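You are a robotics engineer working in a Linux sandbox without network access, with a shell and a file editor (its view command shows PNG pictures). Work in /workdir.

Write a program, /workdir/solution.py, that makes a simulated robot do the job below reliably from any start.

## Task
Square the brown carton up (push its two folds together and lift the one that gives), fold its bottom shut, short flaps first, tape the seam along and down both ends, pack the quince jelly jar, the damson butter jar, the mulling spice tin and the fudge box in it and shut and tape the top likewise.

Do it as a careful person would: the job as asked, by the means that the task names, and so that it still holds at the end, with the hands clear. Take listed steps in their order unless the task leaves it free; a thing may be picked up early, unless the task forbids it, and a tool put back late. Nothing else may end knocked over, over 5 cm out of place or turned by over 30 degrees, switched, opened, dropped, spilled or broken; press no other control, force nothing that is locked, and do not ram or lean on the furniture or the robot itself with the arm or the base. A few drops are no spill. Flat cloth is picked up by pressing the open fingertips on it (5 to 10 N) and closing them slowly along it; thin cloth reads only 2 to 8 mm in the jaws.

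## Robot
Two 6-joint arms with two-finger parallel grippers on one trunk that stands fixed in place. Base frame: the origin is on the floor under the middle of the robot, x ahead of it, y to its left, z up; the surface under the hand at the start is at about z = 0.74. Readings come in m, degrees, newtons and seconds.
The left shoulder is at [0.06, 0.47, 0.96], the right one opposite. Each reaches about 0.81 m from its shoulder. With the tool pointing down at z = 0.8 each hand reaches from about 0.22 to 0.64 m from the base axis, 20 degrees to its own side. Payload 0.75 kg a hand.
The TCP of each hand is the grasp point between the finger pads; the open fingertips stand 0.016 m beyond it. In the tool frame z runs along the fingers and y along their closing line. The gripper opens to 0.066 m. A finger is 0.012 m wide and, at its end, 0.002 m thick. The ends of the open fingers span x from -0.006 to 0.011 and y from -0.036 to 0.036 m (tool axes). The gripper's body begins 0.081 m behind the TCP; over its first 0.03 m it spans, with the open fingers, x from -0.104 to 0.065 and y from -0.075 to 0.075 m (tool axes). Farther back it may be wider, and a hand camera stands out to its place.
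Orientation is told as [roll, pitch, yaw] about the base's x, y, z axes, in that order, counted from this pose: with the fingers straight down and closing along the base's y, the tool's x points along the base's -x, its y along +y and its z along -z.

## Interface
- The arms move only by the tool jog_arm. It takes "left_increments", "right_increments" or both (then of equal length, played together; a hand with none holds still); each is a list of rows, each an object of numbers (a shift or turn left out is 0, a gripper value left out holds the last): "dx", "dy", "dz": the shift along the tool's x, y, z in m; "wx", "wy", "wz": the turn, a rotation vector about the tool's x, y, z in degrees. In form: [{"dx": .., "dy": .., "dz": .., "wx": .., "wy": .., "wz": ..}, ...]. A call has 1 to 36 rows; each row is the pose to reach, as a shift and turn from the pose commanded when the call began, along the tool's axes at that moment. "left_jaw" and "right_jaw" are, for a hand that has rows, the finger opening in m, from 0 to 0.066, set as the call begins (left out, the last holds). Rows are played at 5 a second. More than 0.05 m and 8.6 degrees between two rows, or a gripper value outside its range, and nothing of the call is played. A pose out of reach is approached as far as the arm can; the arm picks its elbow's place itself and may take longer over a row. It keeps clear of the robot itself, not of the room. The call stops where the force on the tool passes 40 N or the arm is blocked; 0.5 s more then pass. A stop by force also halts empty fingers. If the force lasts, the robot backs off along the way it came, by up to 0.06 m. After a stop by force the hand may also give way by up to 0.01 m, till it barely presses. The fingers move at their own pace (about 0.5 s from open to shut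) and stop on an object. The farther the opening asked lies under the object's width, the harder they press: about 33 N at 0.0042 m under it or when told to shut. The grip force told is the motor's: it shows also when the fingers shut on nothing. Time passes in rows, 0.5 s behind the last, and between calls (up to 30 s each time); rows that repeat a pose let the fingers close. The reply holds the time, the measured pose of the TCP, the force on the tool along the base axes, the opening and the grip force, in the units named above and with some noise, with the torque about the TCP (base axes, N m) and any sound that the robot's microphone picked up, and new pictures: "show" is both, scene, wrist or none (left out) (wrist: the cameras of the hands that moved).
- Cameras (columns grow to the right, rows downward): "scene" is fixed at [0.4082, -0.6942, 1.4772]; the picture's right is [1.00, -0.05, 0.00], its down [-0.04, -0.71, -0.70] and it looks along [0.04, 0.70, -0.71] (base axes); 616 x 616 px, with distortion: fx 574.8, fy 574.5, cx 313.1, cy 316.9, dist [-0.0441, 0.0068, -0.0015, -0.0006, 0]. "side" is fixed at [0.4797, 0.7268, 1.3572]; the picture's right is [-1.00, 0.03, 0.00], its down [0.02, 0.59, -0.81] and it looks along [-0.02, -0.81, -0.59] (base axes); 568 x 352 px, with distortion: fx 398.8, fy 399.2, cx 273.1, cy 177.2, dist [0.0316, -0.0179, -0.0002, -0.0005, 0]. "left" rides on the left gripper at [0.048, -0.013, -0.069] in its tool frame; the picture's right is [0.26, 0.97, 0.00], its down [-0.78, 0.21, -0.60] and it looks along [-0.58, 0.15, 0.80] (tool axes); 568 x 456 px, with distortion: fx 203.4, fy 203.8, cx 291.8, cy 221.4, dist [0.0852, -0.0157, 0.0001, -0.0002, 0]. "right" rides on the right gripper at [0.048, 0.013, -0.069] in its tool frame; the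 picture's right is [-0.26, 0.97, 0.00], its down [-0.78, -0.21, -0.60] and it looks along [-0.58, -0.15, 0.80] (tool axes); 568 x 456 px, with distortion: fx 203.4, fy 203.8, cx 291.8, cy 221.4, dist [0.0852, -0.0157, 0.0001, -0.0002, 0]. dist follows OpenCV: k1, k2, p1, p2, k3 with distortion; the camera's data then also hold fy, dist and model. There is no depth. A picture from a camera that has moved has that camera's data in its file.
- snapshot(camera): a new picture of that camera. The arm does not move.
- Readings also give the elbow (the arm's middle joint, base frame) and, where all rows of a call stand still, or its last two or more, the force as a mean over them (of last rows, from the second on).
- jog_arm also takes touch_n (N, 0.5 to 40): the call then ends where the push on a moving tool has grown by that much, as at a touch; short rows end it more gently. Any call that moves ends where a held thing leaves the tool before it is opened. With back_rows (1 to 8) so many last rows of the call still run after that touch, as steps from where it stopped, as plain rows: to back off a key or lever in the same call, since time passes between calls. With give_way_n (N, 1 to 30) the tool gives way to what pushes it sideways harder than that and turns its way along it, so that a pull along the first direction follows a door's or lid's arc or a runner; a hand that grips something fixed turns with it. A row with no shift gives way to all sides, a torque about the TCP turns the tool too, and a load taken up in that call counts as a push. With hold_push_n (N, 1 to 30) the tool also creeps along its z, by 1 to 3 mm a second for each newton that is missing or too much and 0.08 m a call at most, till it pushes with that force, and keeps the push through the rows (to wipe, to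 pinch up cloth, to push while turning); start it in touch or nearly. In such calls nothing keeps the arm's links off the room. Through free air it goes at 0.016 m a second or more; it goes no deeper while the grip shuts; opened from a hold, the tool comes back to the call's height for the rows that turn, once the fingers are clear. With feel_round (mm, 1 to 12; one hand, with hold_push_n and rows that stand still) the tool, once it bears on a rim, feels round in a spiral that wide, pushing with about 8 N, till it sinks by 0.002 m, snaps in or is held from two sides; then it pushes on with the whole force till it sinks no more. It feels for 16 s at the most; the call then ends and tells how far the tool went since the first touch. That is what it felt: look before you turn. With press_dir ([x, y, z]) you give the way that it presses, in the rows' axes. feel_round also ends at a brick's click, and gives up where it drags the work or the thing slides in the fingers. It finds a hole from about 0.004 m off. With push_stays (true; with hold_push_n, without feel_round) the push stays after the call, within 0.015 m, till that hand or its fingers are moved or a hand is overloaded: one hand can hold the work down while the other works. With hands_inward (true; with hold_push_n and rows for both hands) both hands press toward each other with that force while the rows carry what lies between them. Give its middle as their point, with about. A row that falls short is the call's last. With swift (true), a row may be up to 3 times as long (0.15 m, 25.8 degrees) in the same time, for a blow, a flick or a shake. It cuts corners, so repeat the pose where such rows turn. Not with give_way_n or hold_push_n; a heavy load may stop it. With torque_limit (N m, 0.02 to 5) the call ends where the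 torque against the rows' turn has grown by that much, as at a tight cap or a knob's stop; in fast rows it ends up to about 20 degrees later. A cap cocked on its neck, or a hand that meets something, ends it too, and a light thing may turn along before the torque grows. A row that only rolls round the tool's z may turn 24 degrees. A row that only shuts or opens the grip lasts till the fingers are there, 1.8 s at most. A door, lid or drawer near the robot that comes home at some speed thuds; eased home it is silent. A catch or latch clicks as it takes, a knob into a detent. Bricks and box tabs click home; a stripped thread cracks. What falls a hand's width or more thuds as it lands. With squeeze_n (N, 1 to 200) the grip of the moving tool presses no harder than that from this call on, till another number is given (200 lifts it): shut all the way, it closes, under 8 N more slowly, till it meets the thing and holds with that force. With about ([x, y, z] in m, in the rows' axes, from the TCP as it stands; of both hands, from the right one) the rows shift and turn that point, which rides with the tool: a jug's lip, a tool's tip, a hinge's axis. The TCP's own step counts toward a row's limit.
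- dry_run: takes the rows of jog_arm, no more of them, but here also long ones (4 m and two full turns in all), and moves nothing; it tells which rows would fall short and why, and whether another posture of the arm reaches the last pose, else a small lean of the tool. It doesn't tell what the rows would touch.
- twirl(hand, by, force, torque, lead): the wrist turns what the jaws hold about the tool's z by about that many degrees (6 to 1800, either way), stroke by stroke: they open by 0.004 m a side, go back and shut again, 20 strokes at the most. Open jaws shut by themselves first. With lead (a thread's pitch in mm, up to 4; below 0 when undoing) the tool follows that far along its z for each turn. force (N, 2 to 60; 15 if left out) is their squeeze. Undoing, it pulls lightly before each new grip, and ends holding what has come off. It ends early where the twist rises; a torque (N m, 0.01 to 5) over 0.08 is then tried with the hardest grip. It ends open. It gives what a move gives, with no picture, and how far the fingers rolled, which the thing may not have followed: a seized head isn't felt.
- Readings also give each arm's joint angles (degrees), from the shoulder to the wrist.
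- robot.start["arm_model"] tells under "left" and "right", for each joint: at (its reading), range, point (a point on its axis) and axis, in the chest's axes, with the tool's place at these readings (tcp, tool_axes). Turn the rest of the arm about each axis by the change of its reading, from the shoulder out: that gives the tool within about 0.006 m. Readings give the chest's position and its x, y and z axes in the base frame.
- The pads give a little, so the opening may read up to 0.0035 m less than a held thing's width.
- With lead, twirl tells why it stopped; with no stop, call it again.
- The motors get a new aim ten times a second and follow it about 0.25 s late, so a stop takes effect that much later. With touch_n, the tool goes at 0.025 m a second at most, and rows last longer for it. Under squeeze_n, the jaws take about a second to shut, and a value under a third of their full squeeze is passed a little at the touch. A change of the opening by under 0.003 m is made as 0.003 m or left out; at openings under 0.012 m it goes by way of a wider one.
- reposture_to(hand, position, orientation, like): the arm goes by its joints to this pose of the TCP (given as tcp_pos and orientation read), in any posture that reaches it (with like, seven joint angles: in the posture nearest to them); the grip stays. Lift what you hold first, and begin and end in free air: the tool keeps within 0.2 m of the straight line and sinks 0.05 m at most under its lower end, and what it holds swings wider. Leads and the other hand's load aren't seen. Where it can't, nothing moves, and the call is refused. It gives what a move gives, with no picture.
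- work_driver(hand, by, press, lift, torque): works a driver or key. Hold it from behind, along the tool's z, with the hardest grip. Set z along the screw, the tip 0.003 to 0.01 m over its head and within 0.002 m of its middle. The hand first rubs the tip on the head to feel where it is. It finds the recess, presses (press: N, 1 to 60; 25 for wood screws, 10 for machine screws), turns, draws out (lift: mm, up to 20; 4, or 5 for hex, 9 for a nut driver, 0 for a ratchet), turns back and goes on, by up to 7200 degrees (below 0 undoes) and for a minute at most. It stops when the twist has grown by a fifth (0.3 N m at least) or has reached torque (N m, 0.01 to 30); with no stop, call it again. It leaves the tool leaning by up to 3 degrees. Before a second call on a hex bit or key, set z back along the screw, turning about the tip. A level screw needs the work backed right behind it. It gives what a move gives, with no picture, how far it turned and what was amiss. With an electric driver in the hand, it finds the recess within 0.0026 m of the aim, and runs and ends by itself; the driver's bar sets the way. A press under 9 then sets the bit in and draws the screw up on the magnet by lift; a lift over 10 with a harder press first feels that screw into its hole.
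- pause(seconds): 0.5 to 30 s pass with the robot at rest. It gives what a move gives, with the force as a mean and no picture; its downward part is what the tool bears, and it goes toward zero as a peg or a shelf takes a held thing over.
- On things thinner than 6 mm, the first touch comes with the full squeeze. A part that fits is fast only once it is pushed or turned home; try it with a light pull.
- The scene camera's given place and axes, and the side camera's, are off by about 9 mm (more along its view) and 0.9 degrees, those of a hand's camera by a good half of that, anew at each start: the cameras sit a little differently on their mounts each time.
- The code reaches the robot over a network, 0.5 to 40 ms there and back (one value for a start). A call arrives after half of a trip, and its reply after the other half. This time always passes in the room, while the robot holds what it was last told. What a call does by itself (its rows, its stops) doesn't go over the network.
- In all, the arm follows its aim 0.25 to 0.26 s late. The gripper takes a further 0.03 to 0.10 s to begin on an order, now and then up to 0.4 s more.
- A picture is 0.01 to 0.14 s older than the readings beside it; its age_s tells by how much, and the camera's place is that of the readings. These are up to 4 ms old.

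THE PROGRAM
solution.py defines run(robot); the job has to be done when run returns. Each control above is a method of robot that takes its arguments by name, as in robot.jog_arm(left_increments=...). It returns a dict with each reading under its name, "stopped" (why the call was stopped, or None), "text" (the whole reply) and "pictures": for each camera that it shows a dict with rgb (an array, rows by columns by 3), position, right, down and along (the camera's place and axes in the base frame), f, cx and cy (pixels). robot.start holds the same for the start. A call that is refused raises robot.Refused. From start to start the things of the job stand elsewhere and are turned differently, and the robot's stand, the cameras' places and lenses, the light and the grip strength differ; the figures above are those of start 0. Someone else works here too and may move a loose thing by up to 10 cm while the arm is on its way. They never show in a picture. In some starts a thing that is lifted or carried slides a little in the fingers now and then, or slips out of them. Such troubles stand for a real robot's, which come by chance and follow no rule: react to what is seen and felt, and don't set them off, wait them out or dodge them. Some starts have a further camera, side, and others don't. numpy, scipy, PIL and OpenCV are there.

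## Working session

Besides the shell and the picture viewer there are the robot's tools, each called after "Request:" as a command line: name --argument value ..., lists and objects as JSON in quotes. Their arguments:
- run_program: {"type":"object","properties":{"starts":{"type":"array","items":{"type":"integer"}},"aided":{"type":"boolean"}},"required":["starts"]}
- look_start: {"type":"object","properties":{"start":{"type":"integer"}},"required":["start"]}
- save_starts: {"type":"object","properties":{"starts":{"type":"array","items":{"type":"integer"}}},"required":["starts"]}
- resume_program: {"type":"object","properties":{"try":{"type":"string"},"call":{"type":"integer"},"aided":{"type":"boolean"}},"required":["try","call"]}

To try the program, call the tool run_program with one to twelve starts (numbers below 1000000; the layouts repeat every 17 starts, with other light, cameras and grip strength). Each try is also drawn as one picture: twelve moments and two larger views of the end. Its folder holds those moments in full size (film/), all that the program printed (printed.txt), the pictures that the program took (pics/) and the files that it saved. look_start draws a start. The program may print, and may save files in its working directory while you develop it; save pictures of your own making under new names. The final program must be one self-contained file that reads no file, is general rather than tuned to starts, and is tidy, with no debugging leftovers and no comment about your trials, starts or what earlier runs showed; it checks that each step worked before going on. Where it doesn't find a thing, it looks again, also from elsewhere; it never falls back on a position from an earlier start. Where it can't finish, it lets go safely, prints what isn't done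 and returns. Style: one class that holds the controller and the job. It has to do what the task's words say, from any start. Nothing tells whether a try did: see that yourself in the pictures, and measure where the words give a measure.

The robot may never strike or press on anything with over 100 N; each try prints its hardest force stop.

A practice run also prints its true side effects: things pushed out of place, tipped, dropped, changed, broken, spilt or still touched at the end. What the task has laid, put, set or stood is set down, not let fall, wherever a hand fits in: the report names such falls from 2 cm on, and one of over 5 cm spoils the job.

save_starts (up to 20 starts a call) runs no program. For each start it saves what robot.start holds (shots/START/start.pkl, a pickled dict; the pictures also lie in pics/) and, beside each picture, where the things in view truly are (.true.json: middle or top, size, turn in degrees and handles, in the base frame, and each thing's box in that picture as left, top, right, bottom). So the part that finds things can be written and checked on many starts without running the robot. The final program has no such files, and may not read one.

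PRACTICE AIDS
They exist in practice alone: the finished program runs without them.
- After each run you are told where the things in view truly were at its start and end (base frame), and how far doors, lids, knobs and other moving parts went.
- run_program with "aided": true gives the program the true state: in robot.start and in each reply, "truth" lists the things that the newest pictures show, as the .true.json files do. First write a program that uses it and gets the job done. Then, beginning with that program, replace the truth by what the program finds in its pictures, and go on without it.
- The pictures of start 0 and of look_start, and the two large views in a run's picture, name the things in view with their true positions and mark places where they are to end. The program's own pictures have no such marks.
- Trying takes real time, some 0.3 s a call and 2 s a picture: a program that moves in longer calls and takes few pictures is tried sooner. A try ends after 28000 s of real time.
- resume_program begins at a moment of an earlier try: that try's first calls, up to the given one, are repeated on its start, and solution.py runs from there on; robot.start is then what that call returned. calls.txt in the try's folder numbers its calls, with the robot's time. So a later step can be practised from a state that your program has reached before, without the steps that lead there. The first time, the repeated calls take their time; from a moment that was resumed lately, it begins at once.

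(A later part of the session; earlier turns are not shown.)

Request:
run_program --starts '[119,120,121,122,123,125,127,129,130,131,132,133]' --aided true

```text
start 119: the program ran to its end; ended at 621 s after 475 calls; force stops 0; side effects: none; picture: runs/062_start119/film.png
truly, at the start (base frame, m): brown carton middle [0.47, -0.14, 0.742], turned -90.0 degrees; quince jelly jar middle [0.616, 0.315, 0.784], turned -86.0 degrees; brown carton inside top [0.425, -0.14, 0.818], turned -90.0 degrees; damson butter jar middle [0.614, 0.225, 0.784], turned -86.0 degrees; mulling spice tin middle [0.516, 0.318, 0.773], turned -100.0 degrees; fudge box middle [0.514, 0.228, 0.766], turned -89.0 degrees; brown carton left bottom flap middle [0.385, -0.105, 0.748], turned to 0.0 degrees (shut 90.0, open 0.0); brown carton front bottom flap middle [0.381, -0.14, 0.742], turned to 0.0 degrees (shut 90.0, open 0.0); brown carton left wall middle [0.47, -0.105, 0.748], turned to 2.0 degrees (shut 90.0, open 0.0); brown carton back bottom flap middle [0.381, -0.29, 0.751], turned to 0.0 degrees (shut 90.0, open 0.0); brown carton back wall middle [0.47, -0.29, 0.751], turned to 178.0 degrees (shut 90.0, open 0.0); brown carton right bottom flap middle [0.385, -0.325, 0.744], turned to -0.0 degrees (shut 90.0, open 0.0); brown carton left top flap middle [0.555, -0.105, 0.748], turned to 0.0 degrees (shut 90.0, open 0.0); brown carton front top flap middle [0.559, -0.14, 0.742], turned to 0.0 degrees (shut 90.0, open 0.0); preserves board middle [0.565, 0.272, 0.744], turned -92.0 degrees; brown carton right wall middle [0.47, -0.325, 0.744], turned to 2.0 degrees (shut 90.0, open 0.0)
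truly, at the end (base frame, m): brown carton middle [0.358, -0.184, 0.792], turned 148.0 degrees; brown carton right top flap middle [0.335, -0.077, 0.839], turned to 90.0 degrees (shut 90.0, open 0.0); brown carton front top flap middle [0.378, -0.152, 0.843], turned to 89.6 degrees (shut 90.0, open 0.0); brown carton back top flap middle [0.414, -0.084, 0.843], turned to 90.3 degrees (shut 90.0, open 0.0); brown carton right wall middle [0.302, -0.058, 0.792], turned to 87.6 degrees (shut 90.0, open 0.0); brown carton left top flap middle [0.458, -0.158, 0.839], turned to 90.0 degrees (shut 90.0, open 0.0); brown carton back wall middle [0.435, -0.051, 0.792], turned to 92.4 degrees (shut 90.0, open 0.0); brown carton right bottom flap middle [0.335, -0.077, 0.745], turned to 89.7 degrees (shut 90.0, open 0.0); brown carton left wall middle [0.491, -0.177, 0.792], turned to 87.6 degrees (shut 90.0, open 0.0); brown carton front bottom flap middle [0.378, -0.152, 0.742], turned to 90.0 degrees (shut 90.0, open 0.0)
truly, parts that move: brown carton left bottom flap turns from 90 (shut) to 0 (open) degrees: 0 at the start, 0 to 90 on the way, 89.7 at the end; brown carton front bottom flap turns from 90 (shut) to 0 (open) degrees: 0 at the start, -11.6 to 90.3 on the way, 90 at the end; brown carton left wall turns from 90 (shut) to 0 (open) degrees: 2 at the start, 2 to 135 on the way, 87.6 at the end; brown carton back bottom flap turns from 90 (shut) to 0 (open) degrees: 0 at the start, -10 to 90.3 on the way, 90 at the end; brown carton back wall turns from 90 (shut) to 0 (open) degrees: 178 at the start, 45 to 178 on the way, 92.4 at the end; brown carton right bottom flap turns from 90 (shut) to 0 (open) degrees: -0 at the start, -0 to 97.4 on the way, 89.7 at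 the end; brown carton left top flap turns from 90 (shut) to 0 (open) degrees: 0 at the start, -1.6 to 101.8 on the way, 90 at the end; brown carton front top flap turns from 90 (shut) to 0 (open) degrees: 0 at the start, -112.5 to 90.3 on the way, 89.6 at the end

start 120: the program ran to its end; ended at 605 s after 469 calls; force stops 0; side effects: none; picture: runs/062_start120/film.png
truly, at the start (base frame, m): brown carton middle [0.42, -0.14, 0.742], turned -90.0 degrees; quince jelly jar middle [0.458, 0.311, 0.784], turned -83.0 degrees; brown carton inside top [0.375, -0.14, 0.818], turned -90.0 degrees; damson butter jar middle [0.459, 0.221, 0.784], turned -83.0 degrees; mulling spice tin middle [0.358, 0.31, 0.773], turned -97.0 degrees; fudge box middle [0.359, 0.22, 0.766], turned -86.0 degrees; brown carton left bottom flap middle [0.335, -0.105, 0.748], turned to 0.0 degrees (shut 90.0, open 0.0); brown carton front bottom flap middle [0.331, -0.14, 0.742], turned to 0.0 degrees (shut 90.0, open 0.0); brown carton left wall middle [0.42, -0.105, 0.748], turned to 2.0 degrees (shut 90.0, open 0.0); brown carton back bottom flap middle [0.331, -0.29, 0.751], turned to 0.0 degrees (shut 90.0, open 0.0); brown carton left top flap middle [0.505, -0.105, 0.748], turned to 0.0 degrees (shut 90.0, open 0.0); brown carton back wall middle [0.42, -0.29, 0.751], turned to 178.0 degrees (shut 90.0, open 0.0); brown carton front top flap middle [0.509, -0.14, 0.742], turned to 0.0 degrees (shut 90.0, open 0.0); brown carton right wall middle [0.42, -0.325, 0.744], turned to 2.0 degrees (shut 90.0, open 0.0); brown carton back top flap middle [0.509, -0.29, 0.751], turned to 0.0 degrees (shut 90.0, open 0.0); preserves board middle [0.409, 0.265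, 0.744], turned -89.0 degrees
truly, at the end (base frame, m): brown carton middle [0.346, -0.215, 0.792], turned 146.0 degrees; brown carton right top flap middle [0.327, -0.108, 0.839], turned to 90.0 degrees (shut 90.0, open 0.0); brown carton front top flap middle [0.367, -0.183, 0.844], turned to 87.9 degrees (shut 90.0, open 0.0); brown carton back top flap middle [0.407, -0.117, 0.843], turned to 90.3 degrees (shut 90.0, open 0.0); brown carton right wall middle [0.295, -0.087, 0.792], turned to 88.3 degrees (shut 90.0, open 0.0); brown carton left top flap middle [0.448, -0.192, 0.839], turned to 90.0 degrees (shut 90.0, open 0.0); brown carton back wall middle [0.429, -0.085, 0.792], turned to 91.7 degrees (shut 90.0, open 0.0); brown carton left wall middle [0.48, -0.213, 0.792], turned to 88.3 degrees (shut 90.0, open 0.0); preserves board middle [0.409, 0.265, 0.744], turned -89.0 degrees
truly, parts that move: brown carton left bottom flap turns from 90 (shut) to 0 (open) degrees: 0 at the start, 0 to 102.8 on the way, 89.7 at the end; brown carton front bottom flap turns from 90 (shut) to 0 (open) degrees: 0 at the start, -5.1 to 90.3 on the way, 90 at the end; brown carton left wall turns from 90 (shut) to 0 (open) degrees: 2 at the start, 2 to 135 on the way, 88.3 at the end; brown carton back bottom flap turns from 90 (shut) to 0 (open) degrees: 0 at the start, -1.5 to 90.3 on the way, 90 at the end; brown carton left top flap turns from 90 (shut) to 0 (open) degrees: 0 at the start, -2.1 to 104.7 on the way, 90 at the end; brown carton back wall turns from 90 (shut) to 0 (open) degrees: 178 at the start, 45 to 178 on the way, 91.7 at the end; brown carton front top flap turns from 90 (shut) to 0 (open) degrees: 0 at the start, -110.6 to 90.3 on the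 way, 87.9 at the end; brown carton right wall turns from 90 (shut) to 0 (open) degrees: 2 at the start, 2 to 135 on the way, 88.3 at the end
Trying again, as the tape gun slipped out of the fingers

start 121: the program ran to its end; ended at 658 s after 493 calls; force stops 0; side effects: none; picture: runs/062_start121/film.png
truly, at the start (base frame, m): brown carton middle [0.47, -0.19, 0.742], turned -90.0 degrees; quince jelly jar middle [0.487, 0.152, 0.784], turned 154.0 degrees; brown carton inside top [0.425, -0.19, 0.818], turned -90.0 degrees; damson butter jar middle [0.41, 0.199, 0.784], turned 154.0 degrees; mulling spice tin middle [0.54, 0.237, 0.773], turned 140.0 degrees; fudge box middle [0.463, 0.284, 0.766], turned 151.0 degrees; brown carton left bottom flap middle [0.385, -0.155, 0.748], turned to 0.0 degrees (shut 90.0, open 0.0); brown carton front bottom flap middle [0.381, -0.19, 0.742], turned to 0.0 degrees (shut 90.0, open 0.0); brown carton left wall middle [0.47, -0.155, 0.748], turned to 2.0 degrees (shut 90.0, open 0.0); brown carton back bottom flap middle [0.381, -0.34, 0.751], turned to 0.0 degrees (shut 90.0, open 0.0); brown carton right bottom flap middle [0.385, -0.375, 0.744], turned to -0.0 degrees (shut 90.0, open 0.0); brown carton back wall middle [0.47, -0.34, 0.751], turned to 178.0 degrees (shut 90.0, open 0.0); brown carton left top flap middle [0.555, -0.155, 0.748], turned to 0.0 degrees (shut 90.0, open 0.0); brown carton front top flap middle [0.559, -0.19, 0.742], turned to 0.0 degrees (shut 90.0, open 0.0); brown carton right wall middle [0.47, -0.375, 0.744], turned to 2.0 degrees (shut 90.0, open 0.0); brown carton back top flap middle [0.559, -0.34, 0.751], turned to 0.0 degrees (shut 90.0, open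 0.0)
truly, at the end (base frame, m): brown carton middle [0.351, -0.181, 0.792], turned 144.0 degrees; brown carton right top flap middle [0.336, -0.073, 0.839], turned to 90.0 degrees (shut 90.0, open 0.0); brown carton front top flap middle [0.374, -0.15, 0.843], turned to 89.9 degrees (shut 90.0, open 0.0); brown carton back top flap middle [0.415, -0.085, 0.843], turned to 90.3 degrees (shut 90.0, open 0.0); brown carton right wall middle [0.304, -0.052, 0.792], turned to 88.0 degrees (shut 90.0, open 0.0); brown carton left top flap middle [0.454, -0.162, 0.839], turned to 90.0 degrees (shut 90.0, open 0.0); brown carton back wall middle [0.438, -0.054, 0.792], turned to 92.0 degrees (shut 90.0, open 0.0); brown carton right bottom flap middle [0.336, -0.073, 0.745], turned to 89.7 degrees (shut 90.0, open 0.0); brown carton left wall middle [0.485, -0.183, 0.792], turned to 88.0 degrees (shut 90.0, open 0.0); preserves board middle [0.475, 0.218, 0.744], turned 148.0 degrees
truly, parts that move: brown carton left bottom flap turns from 90 (shut) to 0 (open) degrees: 0 at the start, 0 to 103.7 on the way, 89.7 at the end; brown carton front bottom flap turns from 90 (shut) to 0 (open) degrees: 0 at the start, -2 to 90.3 on the way, 90 at the end; brown carton left wall turns from 90 (shut) to 0 (open) degrees: 2 at the start, 2 to 135 on the way, 88 at the end; brown carton back bottom flap turns from 90 (shut) to 0 (open) degrees: 0 at the start, -0.8 to 90.3 on the way, 90 at the end; brown carton right bottom flap turns from 90 (shut) to 0 (open) degrees: -0 at the start, -0 to 109.9 on the way, 89.7 at the end; brown carton back wall turns from 90 (shut) to 0 (open) degrees: 178 at the start, 45 to 178 on the way, 92 at the end; brown carton left top flap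 turns from 90 (shut) to 0 (open) degrees: 0 at the start, -1.4 to 103.3 on the way, 90 at the end; brown carton front top flap turns from 90 (shut) to 0 (open) degrees: 0 at the start, -109.4 to 90.3 on the way, 89.9 at the end

start 122: the program ran to its end; ended at 638 s after 479 calls; force stops 0; side effects: none; picture: runs/062_start122/film.png
truly, at the start (base frame, m): brown carton middle [0.37, -0.19, 0.742], turned -90.0 degrees; quince jelly jar middle [0.373, 0.185, 0.784], turned 82.0 degrees; brown carton inside top [0.325, -0.19, 0.818], turned -90.0 degrees; damson butter jar middle [0.395, 0.272, 0.784], turned 82.0 degrees; mulling spice tin middle [0.47, 0.161, 0.773], turned 68.0 degrees; fudge box middle [0.492, 0.248, 0.766], turned 79.0 degrees; brown carton left bottom flap middle [0.285, -0.155, 0.748], turned to 0.0 degrees (shut 90.0, open 0.0); brown carton left wall middle [0.37, -0.155, 0.748], turned to 2.0 degrees (shut 90.0, open 0.0); brown carton front bottom flap middle [0.281, -0.19, 0.742], turned to 0.0 degrees (shut 90.0, open 0.0); preserves board middle [0.432, 0.216, 0.744], turned 76.0 degrees; brown carton left top flap middle [0.455, -0.155, 0.748], turned to 0.0 degrees (shut 90.0, open 0.0); brown carton front top flap middle [0.459, -0.19, 0.742], turned to 0.0 degrees (shut 90.0, open 0.0); brown carton back bottom flap middle [0.281, -0.34, 0.751], turned to 0.0 degrees (shut 90.0, open 0.0); brown carton back wall middle [0.37, -0.34, 0.751], turned to 178.0 degrees (shut 90.0, open 0.0); brown carton right bottom flap middle [0.285, -0.375, 0.744], turned to -0.0 degrees (shut 90.0, open 0.0); brown carton back top flap middle [0.459, -0.34, 0.751], turned to 0.0 degrees (shut 90.0, open 0.0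)
truly, at the end (base frame, m): brown carton middle [0.343, -0.216, 0.792], turned 147.0 degrees; brown carton right top flap middle [0.322, -0.109, 0.839], turned to 90.0 degrees (shut 90.0, open 0.0); brown carton front top flap middle [0.364, -0.184, 0.843], turned to 90.3 degrees (shut 90.0, open 0.0); brown carton back top flap middle [0.401, -0.116, 0.843], turned to 90.3 degrees (shut 90.0, open 0.0); brown carton right wall middle [0.289, -0.089, 0.792], turned to 87.6 degrees (shut 90.0, open 0.0); brown carton left top flap middle [0.443, -0.192, 0.839], turned to 90.0 degrees (shut 90.0, open 0.0); brown carton back wall middle [0.422, -0.084, 0.792], turned to 92.4 degrees (shut 90.0, open 0.0); brown carton right bottom flap middle [0.322, -0.109, 0.745], turned to 89.7 degrees (shut 90.0, open 0.0); brown carton left wall middle [0.476, -0.211, 0.792], turned to 87.6 degrees (shut 90.0, open 0.0); brown carton front bottom flap middle [0.364, -0.184, 0.742], turned to 90.0 degrees (shut 90.0, open 0.0); preserves board middle [0.432, 0.216, 0.744], turned 76.0 degrees
truly, parts that move: brown carton left bottom flap turns from 90 (shut) to 0 (open) degrees: 0 at the start, 0 to 103.7 on the way, 89.7 at the end; brown carton left wall turns from 90 (shut) to 0 (open) degrees: 2 at the start, 2 to 135 on the way, 87.6 at the end; brown carton front bottom flap turns from 90 (shut) to 0 (open) degrees: 0 at the start, -7 to 90.3 on the way, 90 at the end; brown carton left top flap turns from 90 (shut) to 0 (open) degrees: 0 at the start, -1.9 to 100.4 on the way, 90 at the end; brown carton front top flap turns from 90 (shut) to 0 (open) degrees: 0 at the start, -111.9 to 90.3 on the way, 90.3 at the end; brown carton back bottom flap turns from 90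 (shut) to 0 (open) degrees: 0 at the start, -0.4 to 90.3 on the way, 90 at the end; brown carton back wall turns from 90 (shut) to 0 (open) degrees: 178 at the start, 45 to 178 on the way, 92.4 at the end; brown carton right bottom flap turns from 90 (shut) to 0 (open) degrees: -0 at the start, -0 to 108 on the way, 89.7 at the end

start 123: the program ran to its end; ended at 626 s after 466 calls; force stops 0; side effects: none; picture: runs/062_start123/film.png
truly, at the start (base frame, m): brown carton middle [0.37, -0.04, 0.742], turned -90.0 degrees; quince jelly jar middle [0.446, 0.358, 0.784], turned -79.0 degrees; brown carton inside top [0.325, -0.04, 0.818], turned -90.0 degrees; damson butter jar middle [0.453, 0.268, 0.784], turned -79.0 degrees; mulling spice tin middle [0.347, 0.35, 0.773], turned -93.0 degrees; fudge box middle [0.354, 0.26, 0.766], turned -82.0 degrees; brown carton left wall middle [0.37, -0.005, 0.748], turned to 2.0 degrees (shut 90.0, open 0.0); brown carton left bottom flap middle [0.285, -0.005, 0.748], turned to 0.0 degrees (shut 90.0, open 0.0); brown carton front bottom flap middle [0.281, -0.04, 0.742], turned to 0.0 degrees (shut 90.0, open 0.0); brown carton left top flap middle [0.455, -0.005, 0.748], turned to 0.0 degrees (shut 90.0, open 0.0); brown carton front top flap middle [0.459, -0.04, 0.742], turned to 0.0 degrees (shut 90.0, open 0.0); preserves board middle [0.4, 0.309, 0.744], turned -85.0 degrees; brown carton back wall middle [0.37, -0.19, 0.751], turned to 178.0 degrees (shut 90.0, open 0.0); brown carton back bottom flap middle [0.281, -0.19, 0.751], turned to 0.0 degrees (shut 90.0, open 0.0); brown carton back top flap middle [0.459, -0.19, 0.751], turned to 0.0 degrees (shut 90.0, open 0.0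); carton leaflet middle [0.696, -0.008, 0.873], turned -107.0 degrees
truly, at the end (base frame, m): brown carton middle [0.343, -0.213, 0.792], turned 146.0 degrees; brown carton right top flap middle [0.323, -0.105, 0.839], turned to 90.0 degrees (shut 90.0, open 0.0); brown carton front top flap middle [0.364, -0.181, 0.843], turned to 90.3 degrees (shut 90.0, open 0.0); brown carton back top flap middle [0.403, -0.114, 0.843], turned to 90.3 degrees (shut 90.0, open 0.0); brown carton right wall middle [0.291, -0.085, 0.792], turned to 87.9 degrees (shut 90.0, open 0.0); brown carton left top flap middle [0.444, -0.19, 0.839], turned to 90.0 degrees (shut 90.0, open 0.0); brown carton back wall middle [0.424, -0.083, 0.792], turned to 92.1 degrees (shut 90.0, open 0.0); brown carton right bottom flap middle [0.323, -0.105, 0.745], turned to 89.7 degrees (shut 90.0, open 0.0); brown carton left wall middle [0.476, -0.21, 0.792], turned to 87.9 degrees (shut 90.0, open 0.0); red tape gun middle [0.441, -0.457, 0.769], turned 19.0 degrees
truly, parts that move: brown carton left wall turns from 90 (shut) to 0 (open) degrees: 2 at the start, 2 to 135 on the way, 87.9 at the end; brown carton left bottom flap turns from 90 (shut) to 0 (open) degrees: 0 at the start, 0 to 104.8 on the way, 89.7 at the end; brown carton front bottom flap turns from 90 (shut) to 0 (open) degrees: 0 at the start, -4.8 to 90.3 on the way, 90 at the end; brown carton left top flap turns from 90 (shut) to 0 (open) degrees: 0 at the start, -1.8 to 100.7 on the way, 90 at the end; brown carton front top flap turns from 90 (shut) to 0 (open) degrees: 0 at the start, -110.5 to 90.3 on the way, 90.3 at the end; brown carton back wall turns from 90 (shut) to 0 (open) degrees: 178 at the start, 45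 to 178 on the way, 92.1 at the end; brown carton back bottom flap turns from 90 (shut) to 0 (open) degrees: 0 at the start, -1.5 to 90.3 on the way, 90 at the end; brown carton back top flap turns from 90 (shut) to 0 (open) degrees: 0 at the start, -107.3 to 90.3 on the way, 90.3 at the end

start 125: the program ran to its end; ended at 617 s after 496 calls; force stops 0; side effects: none; picture: runs/062_start125/film.png
truly, at the start (base frame, m): brown carton middle [0.37, -0.14, 0.742], turned -90.0 degrees; quince jelly jar middle [0.354, 0.187, 0.784], turned -173.0 degrees; brown carton inside top [0.325, -0.14, 0.818], turned -90.0 degrees; damson butter jar middle [0.264, 0.185, 0.784], turned -173.0 degrees; mulling spice tin middle [0.352, 0.287, 0.773], turned 173.0 degrees; fudge box middle [0.262, 0.285, 0.766], turned -176.0 degrees; brown carton left wall middle [0.37, -0.105, 0.748], turned to 2.0 degrees (shut 90.0, open 0.0); brown carton left bottom flap middle [0.285, -0.105, 0.748], turned to 0.0 degrees (shut 90.0, open 0.0); brown carton front bottom flap middle [0.281, -0.14, 0.742], turned to 0.0 degrees (shut 90.0, open 0.0); brown carton left top flap middle [0.455, -0.105, 0.748], turned to 0.0 degrees (shut 90.0, open 0.0); brown carton front top flap middle [0.459, -0.14, 0.742], turned to 0.0 degrees (shut 90.0, open 0.0); preserves board middle [0.308, 0.236, 0.744], turned -179.0 degrees; brown carton back wall middle [0.37, -0.29, 0.751], turned to 178.0 degrees (shut 90.0, open 0.0); brown carton back bottom flap middle [0.281, -0.29, 0.751], turned to 0.0 degrees (shut 90.0, open 0.0); brown carton back top flap middle [0.459, -0.29, 0.751], turned to 0.0 degrees (shut 90.0, open 0.0); brown carton right wall middle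 [0.37, -0.325, 0.744], turned to 2.0 degrees (shut 90.0, open 0.0)
truly, at the end (base frame, m): brown carton middle [0.345, -0.218, 0.792], turned 147.0 degrees; brown carton right top flap middle [0.325, -0.111, 0.839], turned to 90.0 degrees (shut 90.0, open 0.0); brown carton front top flap middle [0.366, -0.186, 0.843], turned to 90.0 degrees (shut 90.0, open 0.0); brown carton back top flap middle [0.405, -0.119, 0.843], turned to 90.3 degrees (shut 90.0, open 0.0); brown carton right wall middle [0.292, -0.091, 0.792], turned to 88.2 degrees (shut 90.0, open 0.0); brown carton left top flap middle [0.447, -0.194, 0.839], turned to 90.0 degrees (shut 90.0, open 0.0); brown carton back wall middle [0.426, -0.087, 0.792], turned to 91.8 degrees (shut 90.0, open 0.0); brown carton right bottom flap middle [0.325, -0.111, 0.745], turned to 89.7 degrees (shut 90.0, open 0.0); brown carton left wall middle [0.479, -0.214, 0.792], turned to 88.2 degrees (shut 90.0, open 0.0); preserves board middle [0.308, 0.236, 0.744], turned -179.0 degrees; red tape gun middle [0.473, -0.561, 0.769], turned -23.0 degrees
truly, parts that move: brown carton left wall turns from 90 (shut) to 0 (open) degrees: 2 at the start, 2 to 135 on the way, 88.2 at the end; brown carton left bottom flap turns from 90 (shut) to 0 (open) degrees: 0 at the start, 0 to 105.3 on the way, 89.7 at the end; brown carton front bottom flap turns from 90 (shut) to 0 (open) degrees: 0 at the start, -4.7 to 90.3 on the way, 90 at the end; brown carton left top flap turns from 90 (shut) to 0 (open) degrees: 0 at the start, -2.4 to 103.7 on the way, 90 at the end; brown carton front top flap turns from 90 (shut) to 0 (open) degrees: 0 at the start, -109.3 to 90.3 on the way, 90 at the end; brown carton back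 wall turns from 90 (shut) to 0 (open) degrees: 178 at the start, 45 to 178 on the way, 91.8 at the end; brown carton back bottom flap turns from 90 (shut) to 0 (open) degrees: 0 at the start, -1.5 to 90.3 on the way, 90 at the end; brown carton back top flap turns from 90 (shut) to 0 (open) degrees: 0 at the start, -109.3 to 90.3 on the way, 90.3 at the end

start 127: the program ran to its end; ended at 677 s after 503 calls; force stops 0; side effects: none; picture: runs/062_start127/film.png
truly, at the start (base frame, m): brown carton middle [0.42, -0.14, 0.742], turned -90.0 degrees; quince jelly jar middle [0.514, 0.244, 0.784], turned -85.0 degrees; brown carton inside top [0.375, -0.14, 0.818], turned -90.0 degrees; damson butter jar middle [0.512, 0.154, 0.784], turned -85.0 degrees; mulling spice tin middle [0.414, 0.246, 0.773], turned -99.0 degrees; fudge box middle [0.412, 0.156, 0.766], turned -88.0 degrees; brown carton left bottom flap middle [0.335, -0.105, 0.748], turned to 0.0 degrees (shut 90.0, open 0.0); brown carton front bottom flap middle [0.331, -0.14, 0.742], turned to 0.0 degrees (shut 90.0, open 0.0); brown carton left wall middle [0.42, -0.105, 0.748], turned to 2.0 degrees (shut 90.0, open 0.0); brown carton left top flap middle [0.505, -0.105, 0.748], turned to 0.0 degrees (shut 90.0, open 0.0); brown carton front top flap middle [0.509, -0.14, 0.742], turned to 0.0 degrees (shut 90.0, open 0.0); brown carton back bottom flap middle [0.331, -0.29, 0.751], turned to 0.0 degrees (shut 90.0, open 0.0); brown carton back wall middle [0.42, -0.29, 0.751], turned to 178.0 degrees (shut 90.0, open 0.0); brown carton right bottom flap middle [0.335, -0.325, 0.744], turned to -0.0 degrees (shut 90.0, open 0.0); brown carton right wall middle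 [0.42, -0.325, 0.744], turned to 2.0 degrees (shut 90.0, open 0.0); brown carton back top flap middle [0.509, -0.29, 0.751], turned to 0.0 degrees (shut 90.0, open 0.0)
truly, at the end (base frame, m): brown carton middle [0.346, -0.215, 0.792], turned 146.0 degrees; brown carton right top flap middle [0.326, -0.109, 0.839], turned to 90.0 degrees (shut 90.0, open 0.0); brown carton front top flap middle [0.367, -0.184, 0.843], turned to 89.6 degrees (shut 90.0, open 0.0); brown carton back top flap middle [0.407, -0.117, 0.843], turned to 90.3 degrees (shut 90.0, open 0.0); brown carton right wall middle [0.294, -0.088, 0.792], turned to 88.4 degrees (shut 90.0, open 0.0); brown carton left top flap middle [0.448, -0.192, 0.839], turned to 90.0 degrees (shut 90.0, open 0.0); brown carton back wall middle [0.428, -0.085, 0.792], turned to 91.6 degrees (shut 90.0, open 0.0); brown carton right bottom flap middle [0.326, -0.109, 0.745], turned to 89.7 degrees (shut 90.0, open 0.0); brown carton left wall middle [0.48, -0.212, 0.792], turned to 88.4 degrees (shut 90.0, open 0.0); brown carton front bottom flap middle [0.367, -0.184, 0.742], turned to 90.0 degrees (shut 90.0, open 0.0); preserves board middle [0.463, 0.2, 0.744], turned -91.0 degrees
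truly, parts that move: brown carton left bottom flap turns from 90 (shut) to 0 (open) degrees: 0 at the start, 0 to 105.1 on the way, 89.7 at the end; brown carton front bottom flap turns from 90 (shut) to 0 (open) degrees: 0 at the start, -6.2 to 90.3 on the way, 90 at the end; brown carton left wall turns from 90 (shut) to 0 (open) degrees: 2 at the start, 2 to 135 on the way, 88.4 at the end; brown carton left top flap turns from 90 (shut) to 0 (open) degrees: 0 at the start, -1.9 to 101.5 on the way, 90 at the end; brown carton front top flap turns from 90 (shut) to 0 (open) degrees: 0 at the start, -112.1 to 90.3 on the way, 89.6 at the end; brown carton back bottom flap turns from 90 (shut) to 0 (open) degrees: 0 at the start, -1.5 to 90.3 on the way, 90 at the end; brown carton back wall turns from 90 (shut) to 0 (open) degrees: 178 at the start, 45 to 178 on the way, 91.6 at the end; brown carton right bottom flap turns from 90 (shut) to 0 (open) degrees: -0 at the start, -0 to 109 on the way, 89.7 at the end

start 129: the program ran to its end; ended at 683 s after 513 calls; force stops 0; side effects: none; picture: runs/062_start129/film.png
truly, at the start (base frame, m): brown carton middle [0.37, -0.24, 0.742], turned -90.0 degrees; quince jelly jar middle [0.421, 0.183, 0.784], turned -115.0 degrees; brown carton inside top [0.325, -0.24, 0.818], turned -90.0 degrees; damson butter jar middle [0.375, 0.106, 0.784], turned -115.0 degrees; mulling spice tin middle [0.335, 0.234, 0.773], turned -129.0 degrees; fudge box middle [0.289, 0.157, 0.766], turned -118.0 degrees; brown carton back top flap middle [0.459, -0.39, 0.751], turned to 0.0 degrees (shut 90.0, open 0.0); brown carton front top flap middle [0.459, -0.24, 0.742], turned to 0.0 degrees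 (shut 90.0, open 0.0); brown carton left top flap middle [0.455, -0.205, 0.748], turned to 0.0 degrees (shut 90.0, open 0.0); brown carton back wall middle [0.37, -0.39, 0.751], turned to 178.0 degrees (shut 90.0, open 0.0); brown carton left wall middle [0.37, -0.205, 0.748], turned to 2.0 degrees (shut 90.0, open 0.0); brown carton right top flap middle [0.455, -0.425, 0.744], turned to -0.0 degrees (shut 90.0, open 0.0); brown carton right wall middle [0.37, -0.425, 0.744], turned to 2.0 degrees (shut 90.0, open 0.0); preserves board middle [0.355, 0.17, 0.744], turned -121.0 degrees; brown carton back bottom flap middle [0.281, -0.39, 0.751], turned to 0.0 degrees (shut 90.0, open 0.0); brown carton front bottom flap middle [0.281, -0.24, 0.742], turned to 0.0 degrees (shut 90.0, open 0.0)
truly, at the end (base frame, m): brown carton middle [0.342, -0.226, 0.792], turned 148.0 degrees; brown carton right top flap middle [0.319, -0.12, 0.839], turned to 90.0 degrees (shut 90.0, open 0.0); brown carton front top flap middle [0.362, -0.194, 0.843], turned to 89.8 degrees (shut 90.0, open 0.0); brown carton back top flap middle [0.399, -0.126, 0.843], turned to 90.3 degrees (shut 90.0, open 0.0); brown carton right wall middle [0.286, -0.101, 0.792], turned to 87.9 degrees (shut 90.0, open 0.0); brown carton left top flap middle [0.442, -0.2, 0.839], turned to 90.0 degrees (shut 90.0, open 0.0); brown carton back wall middle [0.419, -0.093, 0.792], turned to 92.1 degrees (shut 90.0, open 0.0); brown carton left wall middle [0.475, -0.219, 0.792], turned to 87.9 degrees (shut 90.0, open 0.0); brown carton front bottom flap middle [0.362, -0.194, 0.742], turned to 90.0 degrees (shut 90.0, open 0.0); preserves board middle [0.355, 0.17, 0.744], turned -121.0 degrees
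truly, parts that move: brown carton back top flap turns from 90 (shut) to 0 (open) degrees: 0 at the start, -107.5 to 90.3 on the way, 90.3 at the end; brown carton front top flap turns from 90 (shut) to 0 (open) degrees: 0 at the start, -109.7 to 90.3 on the way, 89.8 at the end; brown carton left top flap turns from 90 (shut) to 0 (open) degrees: 0 at the start, -1.5 to 102.7 on the way, 90 at the end; brown carton back wall turns from 90 (shut) to 0 (open) degrees: 178 at the start, 45 to 178 on the way, 92.1 at the end; brown carton left wall turns from 90 (shut) to 0 (open) degrees: 2 at the start, 2 to 135 on the way, 87.9 at the end; brown carton right top flap turns from 90 (shut) to 0 (open) degrees: -0 at the start, -0 to 101.7 on the way, 90 at the end; brown carton right wall turns from 90 (shut) to 0 (open) degrees: 2 at the start, 2 to 135 on the way, 87.9 at the end; brown carton back bottom flap turns from 90 (shut) to 0 (open) degrees: 0 at the start, -0.6 to 90.3 on the way, 89.9 at the end

start 130: the program ran to its end; ended at 603 s after 471 calls; force stops 0; side effects: none; picture: runs/062_start130/film.png
truly, at the start (base frame, m): brown carton middle [0.42, -0.04, 0.742], turned -90.0 degrees; quince jelly jar middle [0.421, 0.304, 0.784], turned 176.0 degrees; brown carton inside top [0.375, -0.04, 0.818], turned -90.0 degrees; damson butter jar middle [0.333, 0.32, 0.784], turned 176.0 degrees; mulling spice tin middle [0.439, 0.402, 0.773], turned 162.0 degrees; fudge box middle [0.351, 0.418, 0.766], turned 173.0 degrees; brown carton left bottom flap middle [0.335, -0.005, 0.748], turned to 0.0 degrees (shut 90.0, open 0.0); brown carton front bottom flap middle [0.331, -0.04, 0.742], turned to 0.0 degrees (shut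 90.0, open 0.0); brown carton left wall middle [0.42, -0.005, 0.748], turned to 2.0 degrees (shut 90.0, open 0.0); brown carton back bottom flap middle [0.331, -0.19, 0.751], turned to 0.0 degrees (shut 90.0, open 0.0); preserves board middle [0.386, 0.361, 0.744], turned 170.0 degrees; brown carton back wall middle [0.42, -0.19, 0.751], turned to 178.0 degrees (shut 90.0, open 0.0); brown carton right bottom flap middle [0.335, -0.225, 0.744], turned to -0.0 degrees (shut 90.0, open 0.0); brown carton left top flap middle [0.505, -0.005, 0.748], turned to 0.0 degrees (shut 90.0, open 0.0); brown carton front top flap middle [0.509, -0.04, 0.742], turned to 0.0 degrees (shut 90.0, open 0.0); brown carton right wall middle [0.42, -0.225, 0.744], turned to 2.0 degrees (shut 90.0, open 0.0)
truly, at the end (base frame, m): brown carton middle [0.349, -0.222, 0.792], turned 148.0 degrees; brown carton right top flap middle [0.325, -0.116, 0.839], turned to 90.0 degrees (shut 90.0, open 0.0); brown carton front top flap middle [0.369, -0.189, 0.844], turned to 89.2 degrees (shut 90.0, open 0.0); brown carton back top flap middle [0.406, -0.121, 0.843], turned to 90.3 degrees (shut 90.0, open 0.0); brown carton right wall middle [0.292, -0.097, 0.792], turned to 88.3 degrees (shut 90.0, open 0.0); brown carton left top flap middle [0.449, -0.195, 0.839], turned to 90.0 degrees (shut 90.0, open 0.0); brown carton back wall middle [0.426, -0.089, 0.792], turned to 91.7 degrees (shut 90.0, open 0.0); brown carton right bottom flap middle [0.325, -0.116, 0.745], turned to 89.7 degrees (shut 90.0, open 0.0); brown carton left wall middle [0.482, -0.214, 0.792], turned to 88.3 degrees (shut 90.0, open 0.0); brown carton front bottom flap middle [0.369, -0.189, 0.742], turned to 90.0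 degrees (shut 90.0, open 0.0); red tape gun middle [0.431, -0.462, 0.769], turned 12.0 degrees
truly, parts that move: brown carton left bottom flap turns from 90 (shut) to 0 (open) degrees: 0 at the start, 0 to 104 on the way, 89.7 at the end; brown carton front bottom flap turns from 90 (shut) to 0 (open) degrees: 0 at the start, -5.3 to 90.3 on the way, 90 at the end; brown carton left wall turns from 90 (shut) to 0 (open) degrees: 2 at the start, 2 to 135 on the way, 88.3 at the end; brown carton back bottom flap turns from 90 (shut) to 0 (open) degrees: 0 at the start, -1.5 to 90.3 on the way, 90 at the end; brown carton back wall turns from 90 (shut) to 0 (open) degrees: 178 at the start, 45 to 178 on the way, 91.7 at the end; brown carton right bottom flap turns from 90 (shut) to 0 (open) degrees: -0 at the start, -0 to 105.8 on the way, 89.7 at the end; brown carton left top flap turns from 90 (shut) to 0 (open) degrees: 0 at the start, -2.1 to 103.9 on the way, 90 at the end; brown carton front top flap turns from 90 (shut) to 0 (open) degrees: 0 at the start, -112 to 90.3 on the way, 89.2 at the end
Trying again, as the tape gun slipped out of the fingers

start 131: the program ran to its end; ended at 636 s after 494 calls; force stops 0; side effects: none; picture: runs/062_start131/film.png
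truly, at the start (base frame, m): brown carton middle [0.37, -0.19, 0.742], turned -90.0 degrees; quince jelly jar middle [0.354, 0.142, 0.784], turned 107.0 degrees; brown carton inside top [0.325, -0.19, 0.818], turned -90.0 degrees; damson butter jar middle [0.336, 0.23, 0.784], turned 107.0 degrees; mulling spice tin middle [0.452, 0.161, 0.773], turned 93.0 degrees; fudge box middle [0.434, 0.25, 0.766], turned 104.0 degrees; brown carton left bottom flap middle [0.285, -0.155, 0.748], turned to 0.0 degrees (shut 90.0, open 0.0); brown carton left wall middle [0.37, -0.155, 0.748], turned to 2.0 degrees (shut 90.0, open 0.0); brown carton front bottom flap middle [0.281, -0.19, 0.742], turned to 0.0 degrees (shut 90.0, open 0.0); preserves board middle [0.394, 0.196, 0.744], turned 101.0 degrees; brown carton left top flap middle [0.455, -0.155, 0.748], turned to 0.0 degrees (shut 90.0, open 0.0); brown carton front top flap middle [0.459, -0.19, 0.742], turned to 0.0 degrees (shut 90.0, open 0.0); brown carton back bottom flap middle [0.281, -0.34, 0.751], turned to 0.0 degrees (shut 90.0, open 0.0); brown carton back wall middle [0.37, -0.34, 0.751], turned to 178.0 degrees (shut 90.0, open 0.0); brown carton right bottom flap middle [0.285, -0.375, 0.744], turned to -0.0 degrees (shut 90.0, open 0.0); brown carton back top flap middle [0.459, -0.34, 0.751], turned to 0.0 degrees (shut 90.0, open 0.0)
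truly, at the end (base frame, m): brown carton middle [0.348, -0.211, 0.792], turned 147.0 degrees; brown carton right top flap middle [0.327, -0.104, 0.839], turned to 90.0 degrees (shut 90.0, open 0.0); brown carton front top flap middle [0.369, -0.179, 0.843], turned to 90.3 degrees (shut 90.0, open 0.0); brown carton back top flap middle [0.407, -0.112, 0.843], turned to 90.3 degrees (shut 90.0, open 0.0); brown carton right wall middle [0.295, -0.084, 0.792], turned to 87.9 degrees (shut 90.0, open 0.0); brown carton left top flap middle [0.449, -0.187, 0.839], turned to 90.0 degrees (shut 90.0, open 0.0); brown carton back wall middle [0.428, -0.08, 0.792], turned to 92.1 degrees (shut 90.0, open 0.0); brown carton right bottom flap middle [0.327, -0.104, 0.745], turned to 89.7 degrees (shut 90.0, open 0.0); brown carton left wall middle [0.481, -0.207, 0.792], turned to 87.9 degrees (shut 90.0, open 0.0); brown carton front bottom flap middle [0.369, -0.179, 0.742], turned to 90.0 degrees (shut 90.0, open 0.0); preserves board middle [0.394, 0.196, 0.744], turned 101.0 degrees
truly, parts that move: brown carton left bottom flap turns from 90 (shut) to 0 (open) degrees: 0 at the start, 0 to 106.8 on the way, 89.7 at the end; brown carton left wall turns from 90 (shut) to 0 (open) degrees: 2 at the start, 2 to 135 on the way, 87.9 at the end; brown carton front bottom flap turns from 90 (shut) to 0 (open) degrees: 0 at the start, -3.2 to 90.3 on the way, 90 at the end; brown carton left top flap turns from 90 (shut) to 0 (open) degrees: 0 at the start, -2.3 to 104.3 on the way, 90 at the end; brown carton front top flap turns from 90 (shut) to 0 (open) degrees: 0 at the start, -110.5 to 90.3 on the way, 90.3 at the end; brown carton back bottom flap turns from 90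 (shut) to 0 (open) degrees: 0 at the start, -1.5 to 90.3 on the way, 90 at the end; brown carton back wall turns from 90 (shut) to 0 (open) degrees: 178 at the start, 45 to 178 on the way, 92.1 at the end; brown carton right bottom flap turns from 90 (shut) to 0 (open) degrees: -0 at the start, -0 to 106.2 on the way, 89.7 at the end

start 132: the program ran to its end; ended at 733 s after 578 calls; force stops 0; side effects: none; picture: runs/062_start132/film.png
truly, at the start (base frame, m): brown carton middle [0.37, -0.24, 0.742], turned -90.0 degrees; quince jelly jar middle [0.508, 0.187, 0.784], turned -89.0 degrees; brown carton inside top [0.325, -0.24, 0.818], turned -90.0 degrees; damson butter jar middle [0.5, 0.097, 0.784], turned -89.0 degrees; mulling spice tin middle [0.409, 0.196, 0.773], turned -103.0 degrees; fudge box middle [0.401, 0.106, 0.766], turned -92.0 degrees; brown carton front top flap middle [0.459, -0.24, 0.742], turned to 0.0 degrees (shut 90.0, open 0.0); brown carton left top flap middle [0.455, -0.205, 0.748], turned to 0.0 degrees (shut 90.0, open 0.0); preserves board middle [0.454, 0.146, 0.744], turned -95.0 degrees; brown carton left wall middle [0.37, -0.205, 0.748], turned to 2.0 degrees (shut 90.0, open 0.0); brown carton back top flap middle [0.459, -0.39, 0.751], turned to 0.0 degrees (shut 90.0, open 0.0); brown carton back wall middle [0.37, -0.39, 0.751], turned to 178.0 degrees (shut 90.0, open 0.0); carton leaflet middle [0.636, -0.181, 0.873], turned -89.0 degrees; brown carton front bottom flap middle [0.281, -0.24, 0.742], turned to 0.0 degrees (shut 90.0, open 0.0); brown carton left bottom flap middle [0.285, -0.205, 0.748], turned to 0.0 degrees (shut 90.0, open 0.0); brown carton back bottom flap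 middle [0.281, -0.39, 0.751], turned to 0.0 degrees (shut 90.0, open 0.0)
truly, at the end (base frame, m): brown carton middle [0.349, -0.226, 0.792], turned 149.0 degrees; brown carton right top flap middle [0.324, -0.12, 0.839], turned to 90.0 degrees (shut 90.0, open 0.0); brown carton front top flap middle [0.369, -0.193, 0.843], turned to 90.1 degrees (shut 90.0, open 0.0); brown carton back top flap middle [0.404, -0.124, 0.843], turned to 90.3 degrees (shut 90.0, open 0.0); brown carton right wall middle [0.291, -0.101, 0.792], turned to 87.8 degrees (shut 90.0, open 0.0); brown carton left top flap middle [0.449, -0.198, 0.839], turned to 90.0 degrees (shut 90.0, open 0.0); brown carton back wall middle [0.424, -0.092, 0.792], turned to 92.2 degrees (shut 90.0, open 0.0); brown carton left wall middle [0.482, -0.217, 0.792], turned to 87.8 degrees (shut 90.0, open 0.0); preserves board middle [0.454, 0.146, 0.744], turned -95.0 degrees; carton leaflet middle [0.638, -0.181, 0.873], turned -89.0 degrees
truly, parts that move: brown carton front top flap turns from 90 (shut) to 0 (open) degrees: 0 at the start, -112.4 to 90.3 on the way, 90.1 at the end; brown carton left top flap turns from 90 (shut) to 0 (open) degrees: 0 at the start, -2.5 to 104.3 on the way, 90 at the end; brown carton left wall turns from 90 (shut) to 0 (open) degrees: 2 at the start, 2 to 135 on the way, 87.8 at the end; brown carton back top flap turns from 90 (shut) to 0 (open) degrees: 0 at the start, -108.2 to 90.3 on the way, 90.3 at the end; brown carton back wall turns from 90 (shut) to 0 (open) degrees: 178 at the start, 45 to 178 on the way, 92.2 at the end; brown carton front bottom flap turns from 90 (shut) to 0 (open) degrees: 0 at the start, -3.2 to 90.3 on the way, 90 at the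 end; brown carton left bottom flap turns from 90 (shut) to 0 (open) degrees: 0 at the start, 0 to 90 on the way, 89.7 at the end; brown carton back bottom flap turns from 90 (shut) to 0 (open) degrees: 0 at the start, -1.1 to 90.3 on the way, 89.9 at the end
Trying again, as the tape did not take on the near wall
Trying again, as the tape ran off the seam

start 133: the program ran to its end; ended at 653 s after 505 calls; force stops 0; side effects: none; picture: runs/062_start133/film.png
truly, at the start (base frame, m): brown carton middle [0.47, -0.14, 0.742], turned -90.0 degrees; quince jelly jar middle [0.399, 0.205, 0.784], turned 94.0 degrees; brown carton inside top [0.425, -0.14, 0.818], turned -90.0 degrees; damson butter jar middle [0.402, 0.295, 0.784], turned 94.0 degrees; mulling spice tin middle [0.499, 0.202, 0.773], turned 80.0 degrees; fudge box middle [0.502, 0.292, 0.766], turned 91.0 degrees; preserves board middle [0.45, 0.249, 0.744], turned 88.0 degrees; brown carton left bottom flap middle [0.385, -0.105, 0.748], turned to 0.0 degrees (shut 90.0, open 0.0); brown carton front bottom flap middle [0.381, -0.14, 0.742], turned to 0.0 degrees (shut 90.0, open 0.0); brown carton left wall middle [0.47, -0.105, 0.748], turned to 2.0 degrees (shut 90.0, open 0.0); brown carton back bottom flap middle [0.381, -0.29, 0.751], turned to 0.0 degrees (shut 90.0, open 0.0); brown carton right bottom flap middle [0.385, -0.325, 0.744], turned to -0.0 degrees (shut 90.0, open 0.0); brown carton back wall middle [0.47, -0.29, 0.751], turned to 178.0 degrees (shut 90.0, open 0.0); brown carton left top flap middle [0.555, -0.105, 0.748], turned to 0.0 degrees (shut 90.0, open 0.0); brown carton front top flap middle [0.559, -0.14, 0.742], turned to 0.0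 degrees (shut 90.0, open 0.0); brown carton right wall middle [0.47, -0.325, 0.744], turned to 2.0 degrees (shut 90.0, open 0.0)
truly, at the end (base frame, m): brown carton middle [0.352, -0.193, 0.792], turned 147.0 degrees; brown carton right top flap middle [0.331, -0.086, 0.839], turned to 90.0 degrees (shut 90.0, open 0.0); brown carton front top flap middle [0.373, -0.161, 0.843], turned to 89.6 degrees (shut 90.0, open 0.0); brown carton back top flap middle [0.412, -0.094, 0.843], turned to 90.3 degrees (shut 90.0, open 0.0); brown carton right wall middle [0.299, -0.066, 0.792], turned to 88.4 degrees (shut 90.0, open 0.0); brown carton left top flap middle [0.453, -0.169, 0.839], turned to 90.0 degrees (shut 90.0, open 0.0); brown carton back wall middle [0.433, -0.062, 0.792], turned to 91.6 degrees (shut 90.0, open 0.0); brown carton right bottom flap middle [0.331, -0.086, 0.745], turned to 89.7 degrees (shut 90.0, open 0.0); brown carton left wall middle [0.486, -0.189, 0.792], turned to 88.4 degrees (shut 90.0, open 0.0); preserves board middle [0.451, 0.249, 0.744], turned 88.0 degrees
truly, parts that move: brown carton left bottom flap turns from 90 (shut) to 0 (open) degrees: 0 at the start, 0 to 104.9 on the way, 89.7 at the end; brown carton front bottom flap turns from 90 (shut) to 0 (open) degrees: 0 at the start, -2 to 90.3 on the way, 90 at the end; brown carton left wall turns from 90 (shut) to 0 (open) degrees: 2 at the start, 2 to 135 on the way, 88.4 at the end; brown carton back bottom flap turns from 90 (shut) to 0 (open) degrees: 0 at the start, -0.7 to 90.3 on the way, 89.9 at the end; brown carton right bottom flap turns from 90 (shut) to 0 (open) degrees: -0 at the start, -0 to 107.9 on the way, 89.7 at the end; brown carton back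 wall turns from 90 (shut) to 0 (open) degrees: 178 at the start, 45 to 178 on the way, 91.6 at the end; brown carton left top flap turns from 90 (shut) to 0 (open) degrees: 0 at the start, -1.2 to 100.3 on the way, 90 at the end; brown carton front top flap turns from 90 (shut) to 0 (open) degrees: 0 at the start, -111.6 to 90.3 on the way, 89.6 at the end
```

```bash
cd /workdir; ls; ls src dev; ls -d */062_* 2>/dev/null | head -20
```

```text
__pycache__
dev
pics
runs
shots
solution.py
src
src_v59
src_v61
start0
dev:
__pycache__
all.pkl
an1.py
an2.py
an3.py
an4.py
an5.py
an6.py
an7.py
an8.py
apex.py
batch.py
cam.py
col.py
crop.py
data.py
dfl.py
e1.py
e10.py
e11.py
e12.py
e13.py
e14.py
e15.py
e16.py
e17.py
e18.py
e19.py
e2.py
e20.py
e21.py
e22.py
e23.py
e24.py
e25.py
e26.py
e3.py
e4.py
e5.py
e6.py
e7.py
e8.py
e9.py
ey.py
fake.py
first.py
first2.py
fl.py
geo.py
gunfit.py
gunfit2.py
gv.py
hands.pkl
inside.py
lg.sh
lib0.py
lk.py
mk.sh
mont.py
mv.py
nl.py
nw.py
nw2.py
ov.py
reg.py
reg2.py
rep.pkl
replay.py
replay_all.py
s2.sh
s3.sh
seat.py
seat2.py
seats.pkl
seatv.py
sh.sh
sq.py
st.py
states.pkl
tb.py
things.py
tv.py
var
wall.py
xt.py
xy.py
zc.py
zg.py

src:
a_eyes.py
a_math.py
b_motion.py
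build.sh
c_sight.py
d_job.py
ed.py
fake2.py
guns.json
t1.py
t2.py
w_dev.py
x_flip.py
x_pop.py
x_sh.py
x_tape.py
z_final.py
runs/062_start119
runs/062_start120
runs/062_start121
runs/062_start122
runs/062_start123
runs/062_start125
runs/062_start127
runs/062_start129
runs/062_start130
runs/062_start131
runs/062_start132
runs/062_start133
```

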